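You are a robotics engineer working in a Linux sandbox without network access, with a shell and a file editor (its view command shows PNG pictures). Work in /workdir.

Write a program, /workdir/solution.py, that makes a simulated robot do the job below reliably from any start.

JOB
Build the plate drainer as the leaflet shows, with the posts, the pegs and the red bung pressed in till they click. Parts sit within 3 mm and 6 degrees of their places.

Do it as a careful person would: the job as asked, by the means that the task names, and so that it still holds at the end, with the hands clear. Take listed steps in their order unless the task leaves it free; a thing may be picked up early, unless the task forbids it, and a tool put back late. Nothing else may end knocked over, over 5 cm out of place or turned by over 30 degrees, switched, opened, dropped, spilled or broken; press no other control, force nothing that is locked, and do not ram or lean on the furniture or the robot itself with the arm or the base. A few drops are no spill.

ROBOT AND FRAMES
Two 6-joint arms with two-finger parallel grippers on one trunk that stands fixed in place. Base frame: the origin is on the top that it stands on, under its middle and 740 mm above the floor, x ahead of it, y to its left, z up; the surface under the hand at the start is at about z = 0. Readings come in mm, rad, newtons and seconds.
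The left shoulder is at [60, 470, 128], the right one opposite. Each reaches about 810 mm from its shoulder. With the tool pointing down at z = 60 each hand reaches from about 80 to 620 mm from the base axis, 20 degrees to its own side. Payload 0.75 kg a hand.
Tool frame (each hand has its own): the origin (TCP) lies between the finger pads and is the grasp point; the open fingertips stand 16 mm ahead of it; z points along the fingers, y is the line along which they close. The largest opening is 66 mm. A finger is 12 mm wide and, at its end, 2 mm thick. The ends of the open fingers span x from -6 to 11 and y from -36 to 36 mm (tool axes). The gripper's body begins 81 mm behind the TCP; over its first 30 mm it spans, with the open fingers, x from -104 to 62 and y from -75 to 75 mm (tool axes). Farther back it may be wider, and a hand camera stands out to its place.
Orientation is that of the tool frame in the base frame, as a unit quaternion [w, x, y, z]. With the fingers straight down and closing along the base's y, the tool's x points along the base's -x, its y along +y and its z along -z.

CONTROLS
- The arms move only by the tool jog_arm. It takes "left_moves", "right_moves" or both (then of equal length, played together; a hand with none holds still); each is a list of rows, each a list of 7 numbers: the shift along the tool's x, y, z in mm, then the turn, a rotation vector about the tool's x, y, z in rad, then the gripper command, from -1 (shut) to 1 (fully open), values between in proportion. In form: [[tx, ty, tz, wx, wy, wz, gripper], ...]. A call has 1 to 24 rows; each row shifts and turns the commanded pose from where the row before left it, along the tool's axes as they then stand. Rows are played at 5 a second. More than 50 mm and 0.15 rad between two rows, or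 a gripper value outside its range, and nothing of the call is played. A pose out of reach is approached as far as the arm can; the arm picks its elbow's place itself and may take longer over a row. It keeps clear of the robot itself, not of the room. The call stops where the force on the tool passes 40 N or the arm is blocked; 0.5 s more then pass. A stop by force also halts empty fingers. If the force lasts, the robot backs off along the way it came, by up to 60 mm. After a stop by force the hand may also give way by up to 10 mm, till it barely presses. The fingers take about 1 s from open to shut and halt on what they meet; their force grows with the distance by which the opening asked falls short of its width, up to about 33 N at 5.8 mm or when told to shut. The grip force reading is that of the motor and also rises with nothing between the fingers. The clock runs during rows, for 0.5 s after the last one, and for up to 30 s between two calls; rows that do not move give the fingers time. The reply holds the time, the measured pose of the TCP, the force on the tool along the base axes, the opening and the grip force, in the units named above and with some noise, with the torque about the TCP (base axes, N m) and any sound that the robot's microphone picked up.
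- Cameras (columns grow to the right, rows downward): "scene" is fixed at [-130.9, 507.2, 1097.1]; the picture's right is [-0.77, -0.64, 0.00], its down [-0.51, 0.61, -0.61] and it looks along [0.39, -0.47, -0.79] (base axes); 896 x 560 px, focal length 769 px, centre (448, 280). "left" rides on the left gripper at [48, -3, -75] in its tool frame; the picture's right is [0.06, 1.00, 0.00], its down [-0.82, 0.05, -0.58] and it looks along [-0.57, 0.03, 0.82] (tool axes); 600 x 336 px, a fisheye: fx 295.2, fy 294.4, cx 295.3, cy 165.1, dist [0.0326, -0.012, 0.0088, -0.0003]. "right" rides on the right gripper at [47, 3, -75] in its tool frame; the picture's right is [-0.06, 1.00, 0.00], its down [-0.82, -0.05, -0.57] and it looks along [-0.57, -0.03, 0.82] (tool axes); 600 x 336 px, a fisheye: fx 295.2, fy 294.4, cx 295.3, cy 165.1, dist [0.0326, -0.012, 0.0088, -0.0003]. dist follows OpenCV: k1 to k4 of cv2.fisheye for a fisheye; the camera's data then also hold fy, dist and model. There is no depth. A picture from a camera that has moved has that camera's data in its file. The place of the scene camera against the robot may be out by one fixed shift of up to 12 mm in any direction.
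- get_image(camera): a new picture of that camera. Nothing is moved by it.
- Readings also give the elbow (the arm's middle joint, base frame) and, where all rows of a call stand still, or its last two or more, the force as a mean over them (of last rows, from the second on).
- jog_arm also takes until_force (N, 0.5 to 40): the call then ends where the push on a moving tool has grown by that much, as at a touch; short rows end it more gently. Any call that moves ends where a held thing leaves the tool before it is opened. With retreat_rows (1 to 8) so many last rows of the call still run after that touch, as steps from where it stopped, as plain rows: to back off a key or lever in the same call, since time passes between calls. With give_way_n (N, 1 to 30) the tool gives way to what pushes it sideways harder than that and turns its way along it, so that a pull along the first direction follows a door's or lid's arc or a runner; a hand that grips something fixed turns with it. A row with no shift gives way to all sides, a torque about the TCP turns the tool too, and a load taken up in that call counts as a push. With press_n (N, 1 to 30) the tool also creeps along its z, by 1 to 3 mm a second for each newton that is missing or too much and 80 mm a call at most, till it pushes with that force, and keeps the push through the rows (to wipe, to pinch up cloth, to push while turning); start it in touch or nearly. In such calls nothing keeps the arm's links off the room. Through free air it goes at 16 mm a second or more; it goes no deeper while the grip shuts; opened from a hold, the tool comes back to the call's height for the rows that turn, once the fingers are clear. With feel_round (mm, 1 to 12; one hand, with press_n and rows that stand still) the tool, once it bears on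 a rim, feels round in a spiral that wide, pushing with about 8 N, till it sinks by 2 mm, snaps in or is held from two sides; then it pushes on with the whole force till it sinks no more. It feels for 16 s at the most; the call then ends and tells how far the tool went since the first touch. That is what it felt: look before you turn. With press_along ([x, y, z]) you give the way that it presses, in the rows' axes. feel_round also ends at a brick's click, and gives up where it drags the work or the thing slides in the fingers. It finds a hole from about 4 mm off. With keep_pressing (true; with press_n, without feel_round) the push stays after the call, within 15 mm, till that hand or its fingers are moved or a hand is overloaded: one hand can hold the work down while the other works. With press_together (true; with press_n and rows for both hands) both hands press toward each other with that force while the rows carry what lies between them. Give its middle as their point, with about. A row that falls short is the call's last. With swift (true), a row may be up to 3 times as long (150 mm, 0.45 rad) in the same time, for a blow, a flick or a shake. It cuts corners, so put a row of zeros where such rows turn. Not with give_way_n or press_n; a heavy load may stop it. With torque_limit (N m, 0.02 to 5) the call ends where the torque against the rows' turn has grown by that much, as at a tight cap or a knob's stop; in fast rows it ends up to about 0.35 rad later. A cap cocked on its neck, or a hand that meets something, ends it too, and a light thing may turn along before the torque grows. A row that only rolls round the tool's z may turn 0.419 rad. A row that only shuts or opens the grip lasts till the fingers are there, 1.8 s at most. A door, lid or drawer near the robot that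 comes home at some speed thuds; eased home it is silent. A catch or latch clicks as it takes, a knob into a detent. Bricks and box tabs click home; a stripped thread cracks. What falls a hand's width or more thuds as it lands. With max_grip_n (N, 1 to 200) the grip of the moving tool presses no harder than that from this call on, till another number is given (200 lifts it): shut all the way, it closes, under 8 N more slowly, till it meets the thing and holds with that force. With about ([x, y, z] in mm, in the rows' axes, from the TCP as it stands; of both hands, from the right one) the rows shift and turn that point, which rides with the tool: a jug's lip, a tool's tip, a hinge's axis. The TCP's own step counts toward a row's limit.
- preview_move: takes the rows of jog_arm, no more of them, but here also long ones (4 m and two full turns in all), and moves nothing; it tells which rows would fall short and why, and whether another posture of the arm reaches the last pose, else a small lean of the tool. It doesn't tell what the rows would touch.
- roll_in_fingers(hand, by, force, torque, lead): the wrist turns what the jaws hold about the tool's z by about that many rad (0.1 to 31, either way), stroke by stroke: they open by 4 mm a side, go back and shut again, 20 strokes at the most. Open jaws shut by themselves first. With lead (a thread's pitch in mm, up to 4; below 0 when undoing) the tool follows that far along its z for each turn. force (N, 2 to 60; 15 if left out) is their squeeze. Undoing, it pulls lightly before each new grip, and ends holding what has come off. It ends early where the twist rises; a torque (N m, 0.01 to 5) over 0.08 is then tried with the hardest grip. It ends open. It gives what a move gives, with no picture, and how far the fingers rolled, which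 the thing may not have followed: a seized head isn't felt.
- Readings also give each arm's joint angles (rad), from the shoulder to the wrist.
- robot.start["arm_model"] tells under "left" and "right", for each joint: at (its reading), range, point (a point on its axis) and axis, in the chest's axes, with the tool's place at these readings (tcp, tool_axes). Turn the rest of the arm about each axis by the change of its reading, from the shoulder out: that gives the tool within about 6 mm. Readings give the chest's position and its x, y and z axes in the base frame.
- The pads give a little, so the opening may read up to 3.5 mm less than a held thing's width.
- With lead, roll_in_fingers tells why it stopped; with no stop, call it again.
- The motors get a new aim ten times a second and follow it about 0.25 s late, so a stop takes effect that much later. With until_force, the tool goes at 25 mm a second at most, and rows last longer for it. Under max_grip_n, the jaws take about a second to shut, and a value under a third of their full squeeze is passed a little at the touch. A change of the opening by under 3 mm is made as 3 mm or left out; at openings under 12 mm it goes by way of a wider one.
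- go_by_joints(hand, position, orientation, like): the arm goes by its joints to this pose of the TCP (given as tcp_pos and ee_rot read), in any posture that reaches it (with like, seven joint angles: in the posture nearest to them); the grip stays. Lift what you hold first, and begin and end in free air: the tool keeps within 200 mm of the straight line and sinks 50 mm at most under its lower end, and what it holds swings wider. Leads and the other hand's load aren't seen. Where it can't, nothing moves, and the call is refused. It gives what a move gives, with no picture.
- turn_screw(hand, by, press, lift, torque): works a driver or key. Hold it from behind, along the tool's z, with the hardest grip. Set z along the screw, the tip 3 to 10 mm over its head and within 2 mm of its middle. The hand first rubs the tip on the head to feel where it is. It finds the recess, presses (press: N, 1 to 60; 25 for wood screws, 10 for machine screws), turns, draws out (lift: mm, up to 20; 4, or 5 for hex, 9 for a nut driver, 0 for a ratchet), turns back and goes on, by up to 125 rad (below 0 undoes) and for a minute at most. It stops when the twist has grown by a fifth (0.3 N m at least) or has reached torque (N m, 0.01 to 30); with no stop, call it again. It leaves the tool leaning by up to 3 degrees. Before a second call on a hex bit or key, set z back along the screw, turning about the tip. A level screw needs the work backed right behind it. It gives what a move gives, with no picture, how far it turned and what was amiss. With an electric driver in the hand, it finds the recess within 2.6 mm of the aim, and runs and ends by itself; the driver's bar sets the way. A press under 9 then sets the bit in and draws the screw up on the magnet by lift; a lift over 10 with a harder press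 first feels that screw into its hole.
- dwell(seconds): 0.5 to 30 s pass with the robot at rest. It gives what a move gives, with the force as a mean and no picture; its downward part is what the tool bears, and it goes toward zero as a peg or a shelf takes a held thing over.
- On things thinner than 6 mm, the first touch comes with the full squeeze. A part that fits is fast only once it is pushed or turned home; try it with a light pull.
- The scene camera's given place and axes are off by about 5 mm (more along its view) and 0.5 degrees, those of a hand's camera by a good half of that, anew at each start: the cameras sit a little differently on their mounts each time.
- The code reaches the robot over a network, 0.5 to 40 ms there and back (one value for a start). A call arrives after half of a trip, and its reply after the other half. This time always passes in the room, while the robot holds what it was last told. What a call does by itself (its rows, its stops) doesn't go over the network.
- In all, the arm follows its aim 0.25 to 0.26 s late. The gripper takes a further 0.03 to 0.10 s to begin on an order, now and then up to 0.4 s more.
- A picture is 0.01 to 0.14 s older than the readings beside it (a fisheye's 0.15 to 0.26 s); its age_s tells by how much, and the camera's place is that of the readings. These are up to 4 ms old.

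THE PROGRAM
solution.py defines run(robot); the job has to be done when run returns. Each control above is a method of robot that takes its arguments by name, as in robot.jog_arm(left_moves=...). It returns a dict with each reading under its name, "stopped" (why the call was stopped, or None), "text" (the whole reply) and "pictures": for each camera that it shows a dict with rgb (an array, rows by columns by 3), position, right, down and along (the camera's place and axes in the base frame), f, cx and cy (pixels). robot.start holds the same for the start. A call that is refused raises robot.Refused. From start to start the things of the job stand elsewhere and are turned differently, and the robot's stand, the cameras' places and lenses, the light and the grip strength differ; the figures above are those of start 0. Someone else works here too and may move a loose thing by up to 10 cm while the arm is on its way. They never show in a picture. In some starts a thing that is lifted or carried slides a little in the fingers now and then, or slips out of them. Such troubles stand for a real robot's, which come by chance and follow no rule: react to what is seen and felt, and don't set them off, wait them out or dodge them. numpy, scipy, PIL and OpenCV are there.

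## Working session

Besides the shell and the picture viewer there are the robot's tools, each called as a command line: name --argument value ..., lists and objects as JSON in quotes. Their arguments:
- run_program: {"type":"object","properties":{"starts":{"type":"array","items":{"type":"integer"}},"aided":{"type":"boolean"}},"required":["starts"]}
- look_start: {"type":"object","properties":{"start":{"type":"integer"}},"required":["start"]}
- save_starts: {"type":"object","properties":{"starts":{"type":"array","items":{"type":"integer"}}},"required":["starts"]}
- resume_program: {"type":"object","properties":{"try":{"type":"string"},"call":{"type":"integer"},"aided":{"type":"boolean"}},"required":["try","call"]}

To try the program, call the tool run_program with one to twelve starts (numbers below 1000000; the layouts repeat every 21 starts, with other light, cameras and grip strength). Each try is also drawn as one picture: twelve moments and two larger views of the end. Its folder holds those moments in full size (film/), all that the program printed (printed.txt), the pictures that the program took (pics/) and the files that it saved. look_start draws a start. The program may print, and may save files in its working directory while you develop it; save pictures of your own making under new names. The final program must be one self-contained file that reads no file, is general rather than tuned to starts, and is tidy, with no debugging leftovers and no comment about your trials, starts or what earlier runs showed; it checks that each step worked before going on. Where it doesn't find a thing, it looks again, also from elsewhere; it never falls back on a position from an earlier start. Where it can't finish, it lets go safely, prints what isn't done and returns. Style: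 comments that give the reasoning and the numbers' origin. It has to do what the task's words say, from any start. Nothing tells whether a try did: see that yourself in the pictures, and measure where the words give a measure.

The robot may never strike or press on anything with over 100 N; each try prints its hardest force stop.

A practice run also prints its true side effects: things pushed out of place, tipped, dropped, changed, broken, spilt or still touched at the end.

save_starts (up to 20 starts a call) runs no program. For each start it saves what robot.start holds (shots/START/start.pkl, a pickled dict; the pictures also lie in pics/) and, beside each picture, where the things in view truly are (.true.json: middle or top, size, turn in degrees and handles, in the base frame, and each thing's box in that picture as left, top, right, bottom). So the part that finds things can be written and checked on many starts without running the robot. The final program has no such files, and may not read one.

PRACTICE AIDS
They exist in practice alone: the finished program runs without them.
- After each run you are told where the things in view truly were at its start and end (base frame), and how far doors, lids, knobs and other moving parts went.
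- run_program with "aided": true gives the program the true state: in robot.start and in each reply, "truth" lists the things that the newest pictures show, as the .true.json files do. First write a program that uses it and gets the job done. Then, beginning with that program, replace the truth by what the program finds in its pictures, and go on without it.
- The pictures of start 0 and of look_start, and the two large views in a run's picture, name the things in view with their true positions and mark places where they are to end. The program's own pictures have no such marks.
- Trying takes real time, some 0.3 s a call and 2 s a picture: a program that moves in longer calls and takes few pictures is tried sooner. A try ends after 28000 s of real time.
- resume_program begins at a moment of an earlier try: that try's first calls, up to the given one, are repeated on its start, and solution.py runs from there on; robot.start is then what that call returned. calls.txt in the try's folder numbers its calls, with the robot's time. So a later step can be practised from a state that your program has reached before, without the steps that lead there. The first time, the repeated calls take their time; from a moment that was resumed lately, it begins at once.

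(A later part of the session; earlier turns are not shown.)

```bash
cd /workdir; cat src/80_handling.py
```

```text
# ---------------------------------------------------------------------------------------------
# Handling: taking a part, fitting it and pressing it home.
# ---------------------------------------------------------------------------------------------

class Seat:
    """Where a part belongs: a pose on a holder, `depth` mm below its mouth and `throat` mm below its narrows."""

    def __init__(self, kind, holder, where, depth, throat=None):
        self.kind, self.holder, self.where, self.depth, self.throat = kind, holder, where, depth, throat or depth

    @property
    def place(self):
        return self.holder.place @ self.where

    def misfit(self, part):
        """How far the part's tips are from their places, sideways and upward, and its tilt."""
        off = inverse(self.place) @ part.place
        tips = min((moved(off @ turn, self.kind.tips) - self.kind.tips for turn in self.kind.turns),
                   key=lambda miss: abs(miss).max())
        return np.hypot(tips[:, 0], tips[:, 1]).max(), tips[:, 2].max(), tilt(off)


class Handler(Surveyor):
    CLEAR = 20.0                # parts are carried this far above what they stand in
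    PADS = [(PAD_X, 0, 10)]     # the point of the hand that a grasp has to get right

    def jostle(self, thing, mm):
        """Allow for a thing that stands on a level face having been pushed a little."""
        lever = carry(pose(axes=thing.place[:3, :3].T))
        self.chart.loosen(thing, lever @ flat(mm, mm / 3) @ lever.T)

    @staticmethod
    def slip(part, mm):
        """The covariance of a held part's sliding between the pads, and turning about its grasp."""
        lever = carry(inverse(part.seat) @ shift(PAD_X, 0, 8))
        about_x = 1.5 if part.kind is HOOP else 0.15      # a round wire rolls between the pads
        return lever @ spread(np.array([1, 0.1, 1]) * mm, np.array([about_x, 1.5, 0.15]) * mm) @ lever.T

    def track(self, thing, photos):
        """Measure a thing and what it stands in, which may have been pushed. Returns those that showed."""
        root = thing.root
        # The wider the search, the likelier a fit by chance, so the more support is asked for.
        for mm, least in (1.5, 0.45), (10, 0.55):
            if root.holder:
                self.chart.loosen(root, self.slip(root, mm / 2))
            else:
                self.jostle(root, mm)
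            shown = {each: self.accept(each, self.measure(each, photos), least) for each in dict.fromkeys([root, thing])}
            found = {each for each, verdicts in shown.items() if any(verdicts.values())}
            if found or not any(shown.values()):
                break
        return found

    def verify(self, thing):
        """A poor view proves nothing, so a thing counts as lost only after a look from close by."""
        if thing.root.holder:
            raise Trouble(f"the {thing.kind.name} does not show in the hand")
        if not self.confirm(thing):
            self.lose(thing, "is not where it was seen")

    @staticmethod
    def lose(thing, how):
        thing.holder, thing.seat, thing.lost, thing.fast = None, thing.place, True, False
        raise Trouble(f"the {thing.kind.name} {how}")

    def holds(self, arm, part, place, rise, grasps):
        """Those of the grasps that work on the part if it stands at a place: {grasp: (cost, turn)}."""
        space, found = self.space(arm, part, other_angles=self.parking(self.other(arm))), {}
        for grasp in grasps:
            for cost, turn in space.visits(place, part.kind, grasp, inverse(grasp.tool), rise)[:1]:
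                found[grasp] = grasp.cost + cost, turn
        return found

    def rise(self, part):
        """How far a part has to be lifted to be clear of what it stands in or lies among."""
        if isinstance(part.holder, Thing):
            return self.CLEAR + {HOOP: 28, DIVIDER: 20 if part.holder.kind is STAND else 82}.get(part.kind, 20)
        balls = moved_balls(part.place, part.kind.shape.balls)
        space = Space(self.right, [thing for thing in self.known if thing is not part and not thing.kind.berth], None)
        return self.CLEAR + max([10] + [up for up in range(10, 130, 5) if space.gap(balls + (0, 0, up, 0), 4) < 4])

    def reach_for(self, arm, part, grasp, turn):
        """Bring the open hand to a grasp on a part, which is measured anew from close by."""
        def goal(back):
            return part.place @ turn @ grasp.tool @ shift(z=-back)

        arm.open_to(grasp.opening)
        for _ in range(3):
            self.travel(arm, arm.solve(goal(STANDOFF)))
            if not self.track(part, [arm.photograph()]):
                self.verify(part.root)
                self.park(self.other(arm))
                self.travel(arm, arm.solve(goal(STANDOFF)))
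            if np.linalg.norm(pose_error(goal(STANDOFF), arm.place)[:3]) < 8:
                break
        arm.go(goal(18), speed=100)
        for back in (9, 3.5, 0.5, 0, 0):
            arm.creep(goal(back), self.PADS)
            if np.linalg.norm(moved(arm.place, self.PADS) - moved(goal(0), self.PADS)) < 1.2:
                break
        return six_of(inverse(goal(0)) @ arm.place)

    @staticmethod
    def grips(arm):
        """Whether the fingers are shut on the part. The pads give, so the gap reads up to 3.5 mm less."""
        return max(arm.grasp.width - 4.5, 0.7) < arm.gap < arm.grasp.width + 2.5

    def pick(self, arm, part, grasp, turn):
        """Take a part from where it stands, or from the other hand."""
        other, source, rise = self.other(arm), part.root, self.rise(part)
        handed = part.holder is other
        if not handed:
            self.park(other)
        miss, arm.grasp = self.reach_for(arm, part, grasp, turn), grasp
        arm.open_to(0)
        if not self.grips(arm):
            self.withdraw(arm)
            self.chart.loosen(part, spread(1.5, 2))
            self.verify(part)
            raise Trouble(f"the {part.kind.name} did not come between the fingers")
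        # The pads centre and square the part, but leave it as it was in their own plane.
        part.holder, part.seat = arm, inverse(grasp.tool @ nudge(miss * (1, 0, 1, 0, 1, 0)))
        part.fast, part.taken = False, True
        self.chart.enter(part, spread(0.5, 0.7) + self.slip(part, 1.5))
        if handed:
            self.withdraw(other)
            self.park(other)
        else:
            arm.go(shift(z=rise) @ arm.place, speed=60)
        if source is not part:
            self.jostle(source, 2)

    @staticmethod
    def withdraw(arm):
        arm.open_to(arm.grasp.opening)
        arm.go(arm.place @ shift(z=-STANDOFF), speed=80)

    def watch(self, part, unlike=()):
        """Put the free hand where its camera best tells the places of the held part's tips."""
        arm, watcher = part.holder, self.other(part.holder)
        alike = self.all(LEAFLET) + self.all(ROOM) if part.kind.paint == WHITE else []

        def promise(photo):
            back = inverse(photo.camera)
            return photo.promise(part.kind.shape, back @ part.place, self.in_front(photo, [part]),
                                 [(thing.kind.shape, back @ thing.place) for thing in alike])

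        # A hand sees what it holds foreshortened and in its own shadow, so that counts for little.
        known = np.linalg.inv(spread(0.5, 0.7) + self.slip(part, 3)) + 0.02 * promise(arm.imagine(arm.angles, arm.gap))
        levers = np.vstack([carry(shift(*-tip))[:3] / np.c_[[*part.kind.play, 3]] for tip in part.kind.tips])

        def blur(angles):
            photo = watcher.imagine(angles, OPEN)
            view = inverse(photo.camera) @ part.place
            error = np.linalg.inv(0.3 * promise(photo) + np.linalg.inv(spread(50, 50)))
            error = np.linalg.inv(known + np.linalg.inv(error + Chart.bias(part.kind.shape, view)))
            return np.trace(levers @ error @ levers.T) * 10 ** sum(effort(angles, old) < 0.4 for old in unlike)

        middle = moved(part.place, np.minimum(part.kind.shape.middle, 25))
        options = [angles for distance in (190, 250, 330, 440)
                   for angles in islice(self.viewpoints(watcher, middle, distance, (25, 40, 52, 64), berth=45), 0, 28, 2)]
        self.look_from(watcher, sorted(options, key=blur))
        return watcher.angles

    def sight(self, part, photos, slip):
        """Measure a held part that has slid by about `slip` mm, or more if the pictures don't agree with that.
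        Returns {photo: whether it showed the part}."""
        trials = []
        for mm in (slip, 5, 10):
            self.chart.loosen(part, self.slip(part, mm))
            fits = self.measure(part, photos)
            # The wider the search, the more merit comes by chance.
            trials.append((sum(fit.merit for fit in fits) - mm / 2, fits, self.chart.covariance.copy()))
            if all(fit.support > 0.5 for fit in fits):
                break
        _, fits, self.chart.covariance = max(trials, key=lambda trial: trial[0])
        return self.accept(part, fits, 0.45)

    def line_up(self, part, seat, goal, viewpoints):
        """Bring the held part to a pose over its seat, by both cameras."""
        arm, there = part.holder, False
        if seat.holder.holder:
            self.jostle(seat.holder, 0.5)
        for _ in range(4):
            self.check_grip(part)
            photos = [self.other(arm).photograph(), arm.photograph()]
            there, seen = self.track(seat.holder, photos) or there, self.sight(part, photos, 1)
            if not (there and seen.get(photos[0])):
                viewpoints.append(self.watch(part, viewpoints))
                continue
            tips = moved(part.seat, part.kind.tips)
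            if abs(moved(arm.place, tips) - moved(goal(), tips))[:, :2].max() < 4:
                break
            arm.go(goal(), speed=60)
        if not there:
            self.lose(seat.holder.root, "is not where it was seen")

    def lower(self, part, goal, seat, stop):
        """Lead the part's tips into a seat and on to `stop`. Returns where they got to, in the part's axes.

        All steps go downward, so that the joints' friction, and with it the force read in free
        air, stays the same from one to the next: up to 4.5 N, while a touch reads 5.5 N or more.
        """
        arm, tips = part.holder, moved(part.seat, part.kind.tips)

        def miss():
            return moved(inverse(goal(0) @ part.seat) @ arm.place, tips) - part.kind.tips

        arm.prime(goal(seat.depth))
        for above in (13, 9, 6.5, 4.5, 3.2, 2.2, 1.5):
            if above < miss()[:, 2].mean() - seat.depth - 1 or above < 5:
                arm.creep(goal(seat.depth + above), tips)
            if (above < 5 and abs(miss()[:, :2]).max() < 0.5) or (above < 7 and arm.push > 6):
                break
        height = min(miss()[:, 2].mean(), seat.depth + 3)
        while height > stop:
            free, height = miss().mean(0), max(height - (2 if height > seat.throat - 2 else 6), stop)
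            arm.creep(goal(height), tips)
            now = miss().mean(0)
            # The wrist is soft: a part that bears on the rim is pushed aside before much force shows.
            if part.kind.slender and now[2] > seat.throat - 10 and (arm.push > 5.5 or np.hypot(*now[:2]) > 3):
                return np.r_[free[:2], seat.depth]
            if arm.push > 6 and height > stop:
                # A chamfer may yet lead it in; aiming deeper instead would push it aside.
                self.press(arm, 12, 2.5)
                height = miss()[:, 2].mean()
                if now[2] - height < 1.2 or arm.clicked:
                    return np.r_[free[:2], now[2]]
        return miss().mean(0)

    @staticmethod
    def press(arm, most, travel):
        """Push down till a click, till so many newtons, or till the tool has sunk by `travel`."""
        reference = arm.place
        for _ in range(12):
            if arm.clicked or arm.push > most - 1 or reference[2, 3] - arm.place[2, 3] > travel:
                break
            arm.bear_down(reference, min(6, most + 1 - arm.push))
        # Take the load off before the fingers open, or the hand would drop as they do.
        for _ in range(3):
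            if arm.push > 6:
                arm.bear_down(reference, 3 - arm.push)

    @staticmethod
    def likeliest(misses, play):
        """Where to aim. The pictures are good to about 0.8 mm, and the spots round a miss are less
        likely; but the arm's steps scatter as much, so one miss proves little."""
        spots = np.mgrid[-4:4.1:0.2, -4:4.1:0.2].transpose(1, 2, 0)
        odds = 1 / (1 + dots(spots, spots) / 4) ** 3
        for miss in misses:
            odds *= 1 - 0.75 * np.exp(-(((spots - miss) / play) ** 4).sum(2))
        return spots.reshape(-1, 2)[cv2.GaussianBlur(odds, (0, 0), 0.8 / 0.2).argmax()]

    def way_in(self, part, seat):
        """Which way round the held part is best brought to a seat, or None if the hand can't get there."""
        arm = part.holder
        space = self.space(arm, other_angles=self.parking(self.other(arm)))
        visits = space.visits(seat.place, part.kind, arm.grasp, part.seat, seat.depth + self.CLEAR)
        return visits[0][1] if visits else None

    def fit(self, part, seat, turn):
        """Put the held part into its seat and let go of it. Returns whether it clicked."""
        arm, kind, misses, aim = part.holder, part.kind, [], np.zeros(2)

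        def goal(height=seat.depth + 14):
            return seat.place @ turn @ shift(*aim, height) @ inverse(part.seat)

        self.park(self.other(arm))
        self.travel(arm, arm.solve(goal(seat.depth + self.CLEAR)))
        viewpoints, arm.clicked = [], False
        for attempt in range(12):
            if attempt % 3 == 0:
                viewpoints.append(self.watch(part, viewpoints))
            aim = self.likeliest(misses, kind.play)
            self.line_up(part, seat, goal, viewpoints)
            try:
                *aside, height = self.lower(part, goal, seat, min(6, seat.depth - 3) if kind.presses else -1.5)
                misses.append(aim + aside)
                if height < max(seat.throat - 4, 8):
                    self.press(arm, *((33, 13) if kind.presses else (12, height - 0.7)))
                    # A part can also swing aside in the fingers, which the readings wouldn't tell.
                    if arm.clicked or self.shows_in(part, seat, seat.depth - 3 if kind.presses else 4):
                        break
            except Trouble:
                self.check_grip(part)
            arm.go(shift(z=goal(seat.depth + 16)[2, 3] - arm.place[2, 3]) @ arm.place, speed=60)
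            self.chart.loosen(part, self.slip(part, 1.5))
        else:
            raise Trouble(f"the {kind.name} does not go in")
        part.holder, part.seat = seat.holder, seat.where @ turn
        self.chart.enter(part, spread(0.2, 0.3) if arm.clicked else spread((0.7, 0.7, 3), 1.2))
        self.withdraw(arm)
        return arm.clicked

    def shows_in(self, part, seat, height):
        """Whether both cameras now show the held part in line with its seat, and at most so high above it."""
        photos = [self.other(part.holder).photograph(), part.holder.photograph()]
        self.track(seat.holder, photos)
        seen, (aside, above, _) = self.sight(part, photos, 2), seat.misfit(part)
        # Beside a socket a tip is 10 mm off or more, beside the divider's groove 6 mm.
        return seen and all(seen.values()) and aside < 2 + 2 * min(part.kind.play) and above < height

    def check_grip(self, part):
        """If the fingers shut on nothing, chart the part as lost and give up the step."""
        part.holder.open_to(0)
        if part.holder.gap < 0.7:
            self.lose(part, "slipped out of the fingers")

    def set_down(self, part, place):
        """Put the held part on the table and let go of it."""
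        arm = part.holder

        def goal(height):
            return shift(z=height) @ place @ inverse(part.seat)

        self.travel(arm, arm.solve(goal(self.CLEAR + 10)))
        self.sight(part, [arm.photograph()], 1)
        arm.go(goal(14), speed=60)
        for height in (9, 6, 3.5, 1.5, 0, -1.5, -3):
            arm.creep(goal(height), self.PADS)
            if height < 6 and arm.push > 5.5:
                break
        part.holder, part.seat = None, part.place
        if part.kind.stands and tilt(part.place) < 10 * DEG:
            part.seat = on_table(*part.place[:2, 3], heading(part.place))
        else:
            part.lost = True        # there is no telling how it will come to rest
        self.chart.enter(part, flat(2, 3))
        self.withdraw(arm)

    def press_home(self, part):
        """Bear on a part that stands in its socket with the fingers' ends. Returns whether it clicked."""
        options = [(cost, arm, grasp, turn) for arm in self.arms
                   for grasp, (cost, turn) in self.holds(arm, part, part.place, 0, part.kind.presses).items()]
        if not options:
            raise Trouble(f"the {part.kind.name} can't be reached to be pressed")
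        _, arm, arm.grasp, turn = min(options, key=lambda option: option[0])
        self.park(self.other(arm))
        self.reach_for(arm, part, arm.grasp, turn)
        arm.open_to(0)
        arm.clicked = False
        with suppress(Trouble):
            self.press(arm, 36, 16)
        self.withdraw(arm)
        return arm.clicked

    def inspect(self, part, seat):
        """Measure a part that has been let go of against its seat."""
        if part not in self.track(part, [arm.photograph() for arm in self.arms]):
            self.chart.loosen(part, spread(2, 4))
            self.verify(part)
        return seat.misfit(part)
```

```bash
cd /workdir; cat src/77_survey.py src/85_passing.py src/90_job.py
```

```text
# ---------------------------------------------------------------------------------------------
# The survey: finding the things, the walls and the arms' errors.
# ---------------------------------------------------------------------------------------------

class Surveyor(Bench):
    # High over the table and between the shoulders, where nothing that stands on it can be met:
    # the tool's position, then its yaw and pitch. Together they show all that the arms can reach.
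    OVERVIEWS = {"right": [((200, -240, 290), (10, -22)), ((270, -240, 310), (5, -3)), ((330, -250, 340), (0, 13)),
                           ((290, -330, 320), (-75, 5)), ((250, -130, 300), (70, 0))],
                 "left": [((200, 160, 270), (-10, -20)), ((260, 150, 290), (-5, -2)), ((320, 150, 320), (0, 14)),
                          ((290, 260, 310), (60, 8)), ((260, 100, 300), (-75, 5))]}
    NOWHERE = shift(x=-1000)        # where things are charted till they are found

    def overview(self, swing=0.0):
        photos = []
        for arm in self.right, self.left:
            self.park(self.other(arm))
            for position, (yaw, pitch) in self.OVERVIEWS[arm.side]:
                with suppress(Trouble):
                    self.travel(arm, arm.solve(pose(position, pointing(yaw + swing, pitch))))
                    photos.append(arm.photograph())
        return photos

    def close_up(self, arm, point, distance, unlike=(), rolls=(0,)):
        """A picture of a point from a posture unlike some earlier pictures', or None."""
        self.park(self.other(arm))
        fresh = (angles for angles in self.viewpoints(arm, point, distance, rolls=rolls)
                 if all(photo.arm is not arm or np.linalg.norm((angles - photo.angles) * (1, 1, 1, 1, 1, 0.5)) > 0.75
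                        for photo in unlike))
        return arm.photograph() if self.look_from(arm, fresh) else None

    def arm_by(self, point):
        """The arm to look at a point with: an empty one, and of those the nearer."""
        return min(self.arms, key=lambda arm: (len(self.contents(arm)), abs(arm.chain.points[0, 1] - point[1])))

    def sightings(self, thing, photos):
        """Where the paints of a thing, or of what it holds, suggest that it stands: (photo, pose)."""
        shape, members = self.whole(thing)
        bodies, (low, high) = {}, shape.bounds + [[-12], [12]]
        for member in members:
            if member.kind.paint:
                points = moved(inverse(thing.place) @ member.place, member.kind.painted)
                bodies[member.kind.paint] = np.vstack([bodies.get(member.kind.paint, points[:0]), points])
        corners = np.array([(low[0], low[1], 0), (high[0], low[1], 0), (high[0], high[1], 0), (low[0], high[1], 0)])
        halo = np.vstack([Shape.between(a, b, sum(high[:2] - low[:2]) / 14)[0] for a, b in zip(corners, np.roll(corners, 1, 0))])
        swing = 0.25 if thing.kind is LEAFLET else np.pi       # a leaflet faces its reader
        found = [(score, photo, place) for photo in photos
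                 for score, place in photo.scan(inverse(photo.camera), bodies, halo, photo.arm.wood, swing)]
        found = sorted((f for f in found if f[0] > 0.1 and self.vacant(thing, f[2])), key=lambda f: -f[0])
        return [f[1:] for f in found[:6]]

    def vacant(self, thing, place):
        """Whether a thing could stand at a place, going by the others known."""
        middle = np.array([[*moved(place, thing.kind.shape.middle)[:2], 3, 0]])
        return all(other.kind.shape.gap(moved_balls(inverse(other.place), middle), 9) > 8
                   for other in self.known if other.root is not thing)

    def find(self, thing, photos):
        """Look for a thing anywhere on the table in some pictures, and chart it."""
        def put(place, mm, degrees):
            thing.seat = on_table(*place[:2, 3], heading(place))
            self.chart.enter(thing, flat(mm, degrees))

        candidates, last = [], thing.seat
        for photo, place in self.sightings(thing, photos):
            # Paint alone doesn't tell which way round these stand.
            for turn in {BASE: (0, 180), BLOCK: (0, 180), CADDY: (0, 30, 60, 90, 120, 150)}.get(thing.kind, (0,)):
                put(place @ spin(Z, turn * DEG), 8, 10 if thing.kind is CADDY else 5)
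                candidates += [fit for fit in self.measure(thing, [photo]) if fit.support > 0.5]
            if any(fit.support > 0.7 and fit.count >= 60 for fit in candidates):
                break
        for fit in sorted(candidates, key=lambda candidate: -candidate.merit):
            put(fit.photo.camera @ fit.place, 100, 30)
            if self.chart.absorb(thing, fit):
                for other in photos:
                    if other is not fit.photo:
                        self.see(thing, other)
                thing.lost = False
                return True
        thing.seat = last
        return False

    def find_room(self, photos):
        """The table ends where its wood gives way to the paler walls along a whole line."""
        xs, ys = np.arange(180, 1000, 3.0), np.arange(400, -900, -3.0)
        grid, blueness = np.dstack(np.meshgrid(xs, ys, 0, indexing="ij")), np.full((len(xs), len(ys)), np.nan)
        for photo in photos:
            seen = moved(inverse(photo.camera), grid)
            pixels = photo.project(seen).astype(np.float32)
            tint = cv2.remap(photo.tints[..., 0], pixels, None, cv2.INTER_LINEAR) - photo.arm.wood[0]
            # A spot that looks like wood from anywhere is wood; from elsewhere it may be hidden.
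            blueness = np.fmin(blueness, np.where(photo.shows(pixels) & (np.linalg.norm(seen, axis=2) < 750), tint, np.nan))

        def edge(lines, places):
            level = np.array([np.nanpercentile(line, 12) if np.isfinite(line).sum() > 40 else np.nan
                              for line in np.clip(lines, -0.03, 0.2)])
            steps = [level[i + 2:i + 12].min() - level[i - 8:i - 1].max() for i in range(8, len(level) - 12)]
            return places[8 + np.nanargmax(steps)]

        beyond_arm = ys < self.right.chain.points[0, 1]
        right = edge(blueness.T[beyond_arm], ys[beyond_arm])
        room = self.add(ROOM, on_table(edge(blueness[:, ys > right], xs), right, 0), flat(5, 1.5))
        for photo in photos:
            self.see(room, photo, 0.3)

    def expect(self, kind):
        """Chart a thing that has yet to be found, with what comes packed in it."""
        thing = self.add(kind, self.NOWHERE, flat(100, 30))
        thing.lost = True
        for part, seat in PACKED.get(kind, ()):
            self.add(part, seat, spread(0.2, 0.3), thing).fast = True
        return thing

    def heaps(self, part, photos, spot):
        """Rough poses for a part that may lie any way up near a spot: where most pictures show its paint."""
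        paint, shape, size, cell = part.kind.paint or GREY, part.kind.shape, (120, 120, 54), 3.0
        unlike = [thing for thing in self.known if thing.kind is not LEAFLET and thing.kind.paint != paint
                  and not (paint in (WHITE, GREY) and thing.kind in (HOOP, POST, ROOM))]
        corner, volume = np.r_[spot[:2] - cell * size[0] / 2, -2 * cell], 0
        voxels = corner + cell * (np.indices(size).reshape(3, -1).T + 0.5)
        for photo in photos:
            stain, back = photo.stain(paint, photo.arm.wood, self.in_front(photo, unlike)), inverse(photo.camera)[None]
            volume += stain[photo.cells(back[:, :3, :3], back[:, :3, 3], voxels, 2, (0, 0), photo.size // 2)][0] / len(photos)
        # One picture alone stains a whole cone of space; the cube favours what several agree on.
        volume = np.pad((volume ** 3).reshape(size)[1:-1, 1:-1, 1:-1], 1)
        maps, random = {blur: gaussian_filter(volume, blur) for blur in (0.7, 1.5, 3)}, np.random.default_rng(0)
        points = random.choice(shape.balls[:, :3], 48) - shape.middle
        turns, weights = Rotation.from_quat(random.normal(size=(30000, 4))), maps[0.7].ravel() ** 4 + 1e-30
        middles = random.choice(voxels, len(turns), p=weights / weights.sum()) - turns.apply(random.choice(points, len(turns)))

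        def scores(draws, blur):
            at = points @ Rotation.from_rotvec(draws[:, 3:]).as_matrix().transpose(0, 2, 1) + 100 * draws[:, None, :3]
            return maps[blur][tuple(np.clip((at - corner) // cell, 0, np.array(size) - 1).astype(int).T)].mean(0)

        best = climb(np.c_[middles / 100, turns.as_rotvec()], scores, np.repeat([100, shape.radius], 3),
                     [(3, 0, 30, 40)] + [(3, 9, 30, 30)] * 3 + [(1.5, 5, 20, 20)] * 3 + [(0.7, 2, 15, 8)] * 3)
        return [pose(100 * draw[:3], rotation(draw[3:])) @ spin(X, flip) @ shift(*-shape.middle)
                for draw, score in zip(best, scores(best, 0.7)) if score > 0.2 for flip in (0, np.pi)]

    def rummage(self, thing, photos, guesses, doubt):
        """Chart a thing at whichever of some rough poses the edges in several pictures agree on."""
        def put(place):
            thing.seat = place
            self.chart.enter(thing, doubt)

        trials = []
        for place in guesses:
            put(place)
            trials.append((place, self.measure(thing, photos)))
        for place, fits in sorted(trials, key=lambda trial: -sum(fit.merit for fit in trial[1]))[:3]:
            put(place)
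            if sum(self.accept(thing, fits, 0.5).values()) >= 2:
                return True
        return False

    def hunt(self, thing):
        """Look for a thing that is lost: round its last place, if it had one, then everywhere."""
        last, shape = thing.place, thing.kind.shape
        spots, middle = [np.array([x, y, 0.0]) for x in (140, 340, 540) for y in range(300, -600, -200)], moved(last, shape.middle)
        if middle[0] > -500:
            spots = [middle * (1, 1, 0)] + sorted(spots, key=lambda spot: np.linalg.norm(spot - middle))
        for spot in spots:
            thing.lost, photos = True, []
            for distance in (330, 300, 360, 280):
                photo = self.close_up(self.arm_by(spot), spot + 30 * Z, distance, photos, (-15, 0, 15))
                photos += [photo] * (photo is not None)
            if thing.kind.grasps:
                lever = carry(shift(*shape.middle))
                rough = self.heaps(thing, photos, spot), lever @ spread(4, 6 / shape.radius / DEG) @ lever.T
            else:
                rough = [last @ spin(Z, turn * DEG) for turn in (0, 25, -25) if spot is spots[0]], flat(45, 10)
            if photos and (self.rummage(thing, photos, *rough) or self.find(thing, photos)) and self.confirm(thing, photos):
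                thing.lost = False
                return self.square(thing)
        thing.seat, thing.lost = last, True
        raise Missing(f"the {thing.kind.name} can't be found")

    def square(self, thing):
        """Of the poses in which a thing looks the same, chart the handiest: a rail face up, a rod's y level."""
        turn, up = IDENTITY, thing.place[2, :3]
        if thing.kind in (LONG_RAIL, SHORT_RAIL) and up[2] < 0:
            turn = shift(z=2 * thing.kind.shape.middle[2]) @ spin(X, np.pi)
        elif len(thing.kind.turns) > 2:
            turn = spin(Z, np.arctan2(up[1], up[0]))
        thing.seat = thing.seat @ turn
        self.chart.enter(thing, spread(2, 2))

    def confirm(self, thing, unlike=()):
        """Check from close by that a thing is where the chart has it, and what it seemed."""
        photos, middle = list(unlike), moved(thing.place, self.whole(thing)[0].middle)
        for distance in (240, 300, 200):
            photo = self.close_up(self.arm_by(middle), middle, distance, photos)
            if photo and self.see(thing, photo, 0.52):
                return True
            photos += [photo] * (photo is not None)
        return False

    def calibrate(self, base):
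        """Pictures of the base from varied postures pin down the errors of each arm."""
        for arm, further in (self.left, 40), (self.right, 0):
            photos = []
            for x, distance in (0, 290), (-40, 260), (40, 300), (0, 240):
                point = moved(base.place, (x if arm is self.right else -60, 0, 16))
                photo = self.close_up(arm, point, distance + further, photos, rolls=(-22, 0, 22))
                if photo and self.see(base, photo):
                    photos.append(photo)

    def survey(self):
        for arm in self.arms:
            arm.find_fingers()
        base = self.expect(BASE)
        for swing in (0, 20, -20):
            photos = self.overview(swing)
            if self.find(base, photos):
                break
        else:
            raise Trouble("the base can't be found")
        self.find_room(photos)
        for kind in (LEAFLET, LEAFLET, STAND, BLOCK, CADDY, BUNG, LONG_RAIL, LONG_RAIL, SHORT_RAIL, SHORT_RAIL):
            self.find(self.expect(kind), photos)
        self.calibrate(base)
        for thing in self.things:
            if thing.holder is None and thing.kind not in (TRUNK, ROOM, LEAFLET, BASE) and (thing.lost or not self.confirm(thing)):
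                with suppress(Missing):
                    self.hunt(thing)
        return base


# ---------------------------------------------------------------------------------------------
# Fetching: getting a part into a hand that can fit it, if need be by way of the other hand.
# ---------------------------------------------------------------------------------------------

class Fetcher(Handler):
    def fetch(self, parts, seat):
        """Get the handiest of some like parts into a hold that is good for a seat. Returns it and its turn."""
        fittings = {arm: self.holds(arm, parts[0], seat.place, seat.depth + self.CLEAR, seat.kind.grasps)
                    for arm in self.arms}
        for _ in range(6):
            part = next((part for part in parts if part.holder in self.arms), None)
            if part is None:
                for lost in (part for part in parts if part.lost):
                    self.hunt(lost)
                self.pick(*self.choose(parts, fittings))
                continue
            turn = self.way_in(part, seat) if part.holder.grasp in seat.kind.grasps else None
            if turn is not None:
                return part, turn
            fittings[part.holder].pop(part.holder.grasp, None)
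            self.pass_on(part, fittings)
        raise Trouble(f"the {seat.kind.name} can't be brought to its seat")

    def choose(self, parts, fittings):
        """Which arm is to take which part, and how: straight to its seat if that can be done."""
        def options(grasps_of):
            found = [(cost + fittings[arm].get(grasp, (0,))[0], arm, part, grasp, turn) for arm in self.arms for part in parts
                     for grasp, (cost, turn) in self.holds(arm, part, part.place, self.rise(part), grasps_of(arm, part)).items()]
            return [option[1:] for option in sorted(found, key=lambda option: option[0])]

        for option in options(lambda arm, _: fittings[arm]):
            return option
        kind, tried = parts[0].kind, []
        for grasps_of in (lambda *_: kind.grasps + kind.offers), (lambda _, part: self.rescues(part)):
            for arm, part, grasp, turn in options(grasps_of)[:16]:
                tried.append((arm, part, grasp, turn))
                if self.passage(arm, part, grasp, inverse(grasp.tool), fittings):
                    return tried[-1]
        if not tried:
            raise Trouble(f"the {kind.name} is out of reach")
        return tried[0]

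    @staticmethod
    def rescues(part):
        """Holds on a part that lies any way up: from above, and as deep as the table allows."""
        grasps = []
        for (point, way, width), turn in product(part.kind.pinches, part.kind.turns[:1 + (len(part.kind.turns) == 2)]):
            place = part.place @ turn
            point, way = moved(place, point), place[:3, :3] @ way
            for across, pitch in product((way, -way), (0, 20, -20, 40, -40)) if abs(way[2]) < 0.6 else ():
                ahead = unit(np.cross(across, Z))
                frame = inverse(part.place) @ pose(point, np.c_[ahead, across, np.cross(ahead, across)])
                dip = 4.75 * abs(np.sin(pitch * DEG)) + (width + 12) / 2 * abs(way[2])
                depth = min(8, (point[2] - dip) / np.cos(pitch * DEG) - 0.5)
                grasp = Grasp((0, 0, 0), depth, width, pitch=pitch, cost=2 * abs(way[2]) - depth / 4, frame=frame)
                coming = np.vstack([moved_balls(grasp.tool @ shift(z=-back), load(grasp.opening)) for back in (0, 15, 30)])
                if depth > 0.8 and part.kind.shape.gap(coming, 2) > 1.5:
                    grasps.append(grasp)
        return grasps

    def passage(self, *hold):
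        """A way to get a part from one hold into a fitting one, as a function that does it; or None."""
        return self.relay(*hold) or self.meeting(*hold)

    def pass_on(self, part, fittings):
        """Where there is no passage, the part is laid down in the open, to be taken anew."""
        giver = part.holder
        self.park(self.other(giver))
        passage = self.passage(giver, part, giver.grasp, part.seat, fittings)
        passage() if passage else self.lay_down(part)

    @staticmethod
    def handy_spots(*arms):
        """(cost, x, y) all over the table. An arm works best some 400 mm from its shoulder."""
        return sorted((sum((np.hypot(*(arm.chain.points[0, :2] - (x, y))) - 400) ** 2 for arm in arms), x, y)
                      for x, y in product(range(150, 520, 30), range(-420, 330, 30)))

    def lay_down(self, part):
        """Leave the held part in the open: as upright as the arm can if it stands, else as flat."""
        arm, shape, attitudes = part.holder, part.kind.shape, []
        self.park(self.other(arm))
        space, in_hand = self.space(arm), load(arm.grasp.opening, part)
        for yaw, pitch, roll in product(range(-120, 121, 30), range(-30, 61, 15), (0, -30, 30)):
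            tool = pose(axes=pointing(yaw, pitch, roll))
            balls, middle = moved_balls(tool, in_hand), moved(tool @ part.seat, shape.middle)
            tool = shift(-middle[0], -middle[1], 1 - (balls[:, 2] - balls[:, 3]).min()) @ tool
            height = moved(tool @ part.seat, shape.middle)[2]
            attitudes.append((height / 50 + part.kind.stands * tilt(tool @ part.seat) + abs(roll) / 200, tool))
        spots = sorted(self.handy_spots(arm)[:150], key=lambda spot: -space.gap(np.array([[*spot[1:], 20, 0]]), shape.radius + 40))
        for (_, tool), (_, x, y) in product(sorted(attitudes, key=lambda attitude: attitude[0]), spots[:12]):
            tool = shift(x, y) @ tool
            if (space.gap(moved_balls(tool, in_hand), FAR) >= FAR and space.stretch(tool, shift(z=30) @ tool, in_hand)
                    and space.stretch(tool, tool @ shift(z=-STANDOFF), load(arm.grasp.opening))):
                return self.set_down(part, tool @ part.seat)
        raise Trouble(f"there is no room to lay the {part.kind.name} down")

    def relay(self, giver, part, grasp, seat, fittings):
        """A passage by a free place on the table, where the giver can stand the part and a fitting hold take it."""
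        kind, space = part.kind, self.space(giver, part, other_angles=self.parking(self.other(giver)))
        yaws = np.arange(0, 2 * np.pi / len(kind.turns), 30 * DEG)
        places = [(far, taker, on_table(x, y, yaw)) for taker in self.arms if fittings[taker] and kind.stands
                  for far, x, y in self.handy_spots(giver, taker) for yaw in yaws]
        free = ((taker, place) for _, taker, place in sorted(places, key=lambda place: place[0])
                if space.gap(moved_balls(place, kind.shape.balls), 26) > 25)
        found = []
        for taker, place in islice(free, 60):
            for cost, turn in space.visits(place, kind, grasp, seat, self.CLEAR + 10, 1):
                easiest = sorted(fittings[taker], key=fittings[taker].get)[:6]
                for other, (more, _) in self.holds(taker, part, place, self.CLEAR + 10, easiest).items():
                    found.append((cost + more + fittings[taker][other][0], place @ turn))
            if len(found) > 12:
                break
        return partial(self.set_down, part, min(found, key=lambda option: option[0])[1]) if found else None

    def hand_over(self, part, posture, grasp, turn):
        self.travel(part.holder, posture)
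        self.pick(self.other(part.holder), part, grasp, turn)

    def meeting(self, giver, part, grasp, seat, fittings):
        """A passage through the air: the giver holds the part out, and the other hand takes it."""
        taker, pairs = self.other(giver), []
        held = load(grasp.width)
        leaving = np.vstack([moved_balls(shift(z=-back), load(grasp.opening)) for back in (0, 15, 40)])
        for other, turn in product(fittings[taker], part.kind.turns):
            tool = seat @ turn @ other.tool         # the taker's, in the giver's frame
            coming = np.vstack([moved_balls(tool @ shift(z=-back), load(other.opening)) for back in (0, 15, 40)])
            room = min(Space.between(held, coming), Space.between(leaving, moved_balls(tool, load(other.width))))
            if room > 9:
                pairs.append((fittings[taker][other][0] + 20 / min(room, 25), other, turn, tool))
        options = []
        for cost, other, turn, tool in sorted(pairs, key=lambda pair: pair[0])[:4]:
            # Both hands come from above, evenly to either side of the plumb line.
            down = unit(Z + tool[:3, 2])
            upright = Rotation.align_vectors([-Z], [down])[0].as_matrix()
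            for x, y, yaw in product((260, 340), (-50, 50), np.arange(12) * 30 * DEG):
                mine = on_table(x, y, yaw, 200) @ pose(axes=upright)
                postures = giver.posture(mine), taker.posture(mine @ tool)
                if giver.ease(postures[0]) > 0.05 and taker.ease(postures[1]) > 0.05:
                    options.append((cost + sum(map(strain, postures)), mine, other, turn, tool))
        space = self.space(giver, part, other_angles=self.parking(taker))
        for _, mine, other, turn, tool in sorted(options, key=lambda option: option[0])[:12]:
            going = space.stretch(mine, mine @ shift(z=-STANDOFF), load(grasp.opening))
            if going and space.clearance(going[0], load(grasp.width, part, seat)) > FAR:
                theirs = self.space(taker, part, other_angles=going[0], other_gap=grasp.width)
                if theirs.stretch(mine @ tool, mine @ tool @ shift(z=-STANDOFF), load(other.opening)):
                    return partial(self.hand_over, part, going[0], other, turn)
        return None


# ---------------------------------------------------------------------------------------------
# The job.
# ---------------------------------------------------------------------------------------------

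class Builder(Fetcher):
    def __init__(self, robot):
        super().__init__(robot)
        self.fitted = []

    def seats(self, base):
        """The leaflet's steps, in order."""
        yield Seat(BUNG, base, shift(*DRAIN, 9), 7)
        for x in HOOP_XS:
            yield Seat(HOOP, base, shift(x, 0, 8), 24)
        for socket in PEG_SOCKETS:
            yield Seat(PEG, base, shift(*socket, 8), 18)
        yield Seat(CADDY, base, shift(*FENCE, 8), 14)
        yield Seat(DIVIDER, self.all(CADDY)[0], shift(z=4) @ spin(Z, 90 * DEG), 80.7, 77)
        for corner in CORNERS:
            yield Seat(POST, base, shift(*corner, 10), 18)
        for y in (84, -84):
            yield Seat(LONG_RAIL, base, shift(0, y, 98), 22)
        for x in (-134, 134):
            yield Seat(SHORT_RAIL, base, shift(x, 0, 108) @ spin(Z, 90 * DEG), 12)

    def at_hand(self, seat):
        """The parts to choose from for a seat. A holder that is lost and needed is looked for first."""
        parts = [part for part in self.all(seat.kind) if part not in self.fitted]
        # A part that was begun with, and is in a hand or astray, is dealt with before any other.
        parts = [part for part in parts if part.taken] or parts
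        for thing in [seat.holder.root] + [part.root for part in parts if part.root is not part]:
            if thing.lost:
                self.hunt(thing)
        return parts

    def secure(self, part, seat, clicked):
        """Make sure that a part is home. A click tells so; else it has to show there, within 2 mm."""
        for presses_left in (2, 1, 0):
            if clicked:
                return
            aside, above, lean = self.inspect(part, seat)
            if aside > 2.5 or above > seat.depth - 2 or not (part.kind.presses and presses_left):
                break
            clicked = self.press_home(part)
        if max(aside, above) > 2.2 or lean > 5 * DEG:
            raise Trouble(f"the {part.kind.name} does not sit right")

    def recover(self):
        """After any trouble: see what the hands still hold, and draw empty ones back."""
        for arm in self.arms:
            with suppress(Trouble):
                for part in self.contents(arm):
                    self.check_grip(part)
            with suppress(Trouble):
                if not self.contents(arm) and arm.grasp and arm.place[2, 3] < 150:
                    self.withdraw(arm)

    def install(self, seat):
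        for tries_left in range(7, -1, -1):
            try:
                part, turn = self.fetch(self.at_hand(seat), seat)
                self.secure(part, seat, self.fit(part, seat, turn))
                part.fast = bool(part.kind.presses)
                return self.fitted.append(part)
            except Trouble as trouble:
                print(f"Fitting a {seat.kind.name}: {trouble}.")
                self.recover()
                if not tries_left or isinstance(trouble, Missing):
                    raise

    def build(self):
        for seat in self.seats(self.survey()):
            self.install(seat)

    def finish(self):
        """Let go of whatever is still held, and take both hands away."""
        for arm in self.arms:
            with suppress(Trouble):
                for part in self.contents(arm):
                    self.lay_down(part)
            with suppress(Trouble):
                self.park(arm)

    def left_over(self):
        counts = {kind.name: count - sum(part.kind is kind for part in self.fitted) for kind, count in KIT.items()}
        return ", ".join(f"{name} ({count})" for name, count in counts.items() if count)


def run(robot):
    builder = Builder(robot)
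    try:
        builder.build()
    except Trouble as trouble:
        print(f"Not done, since {trouble}. Still to be fitted: {builder.left_over()}.")
    builder.finish()
```

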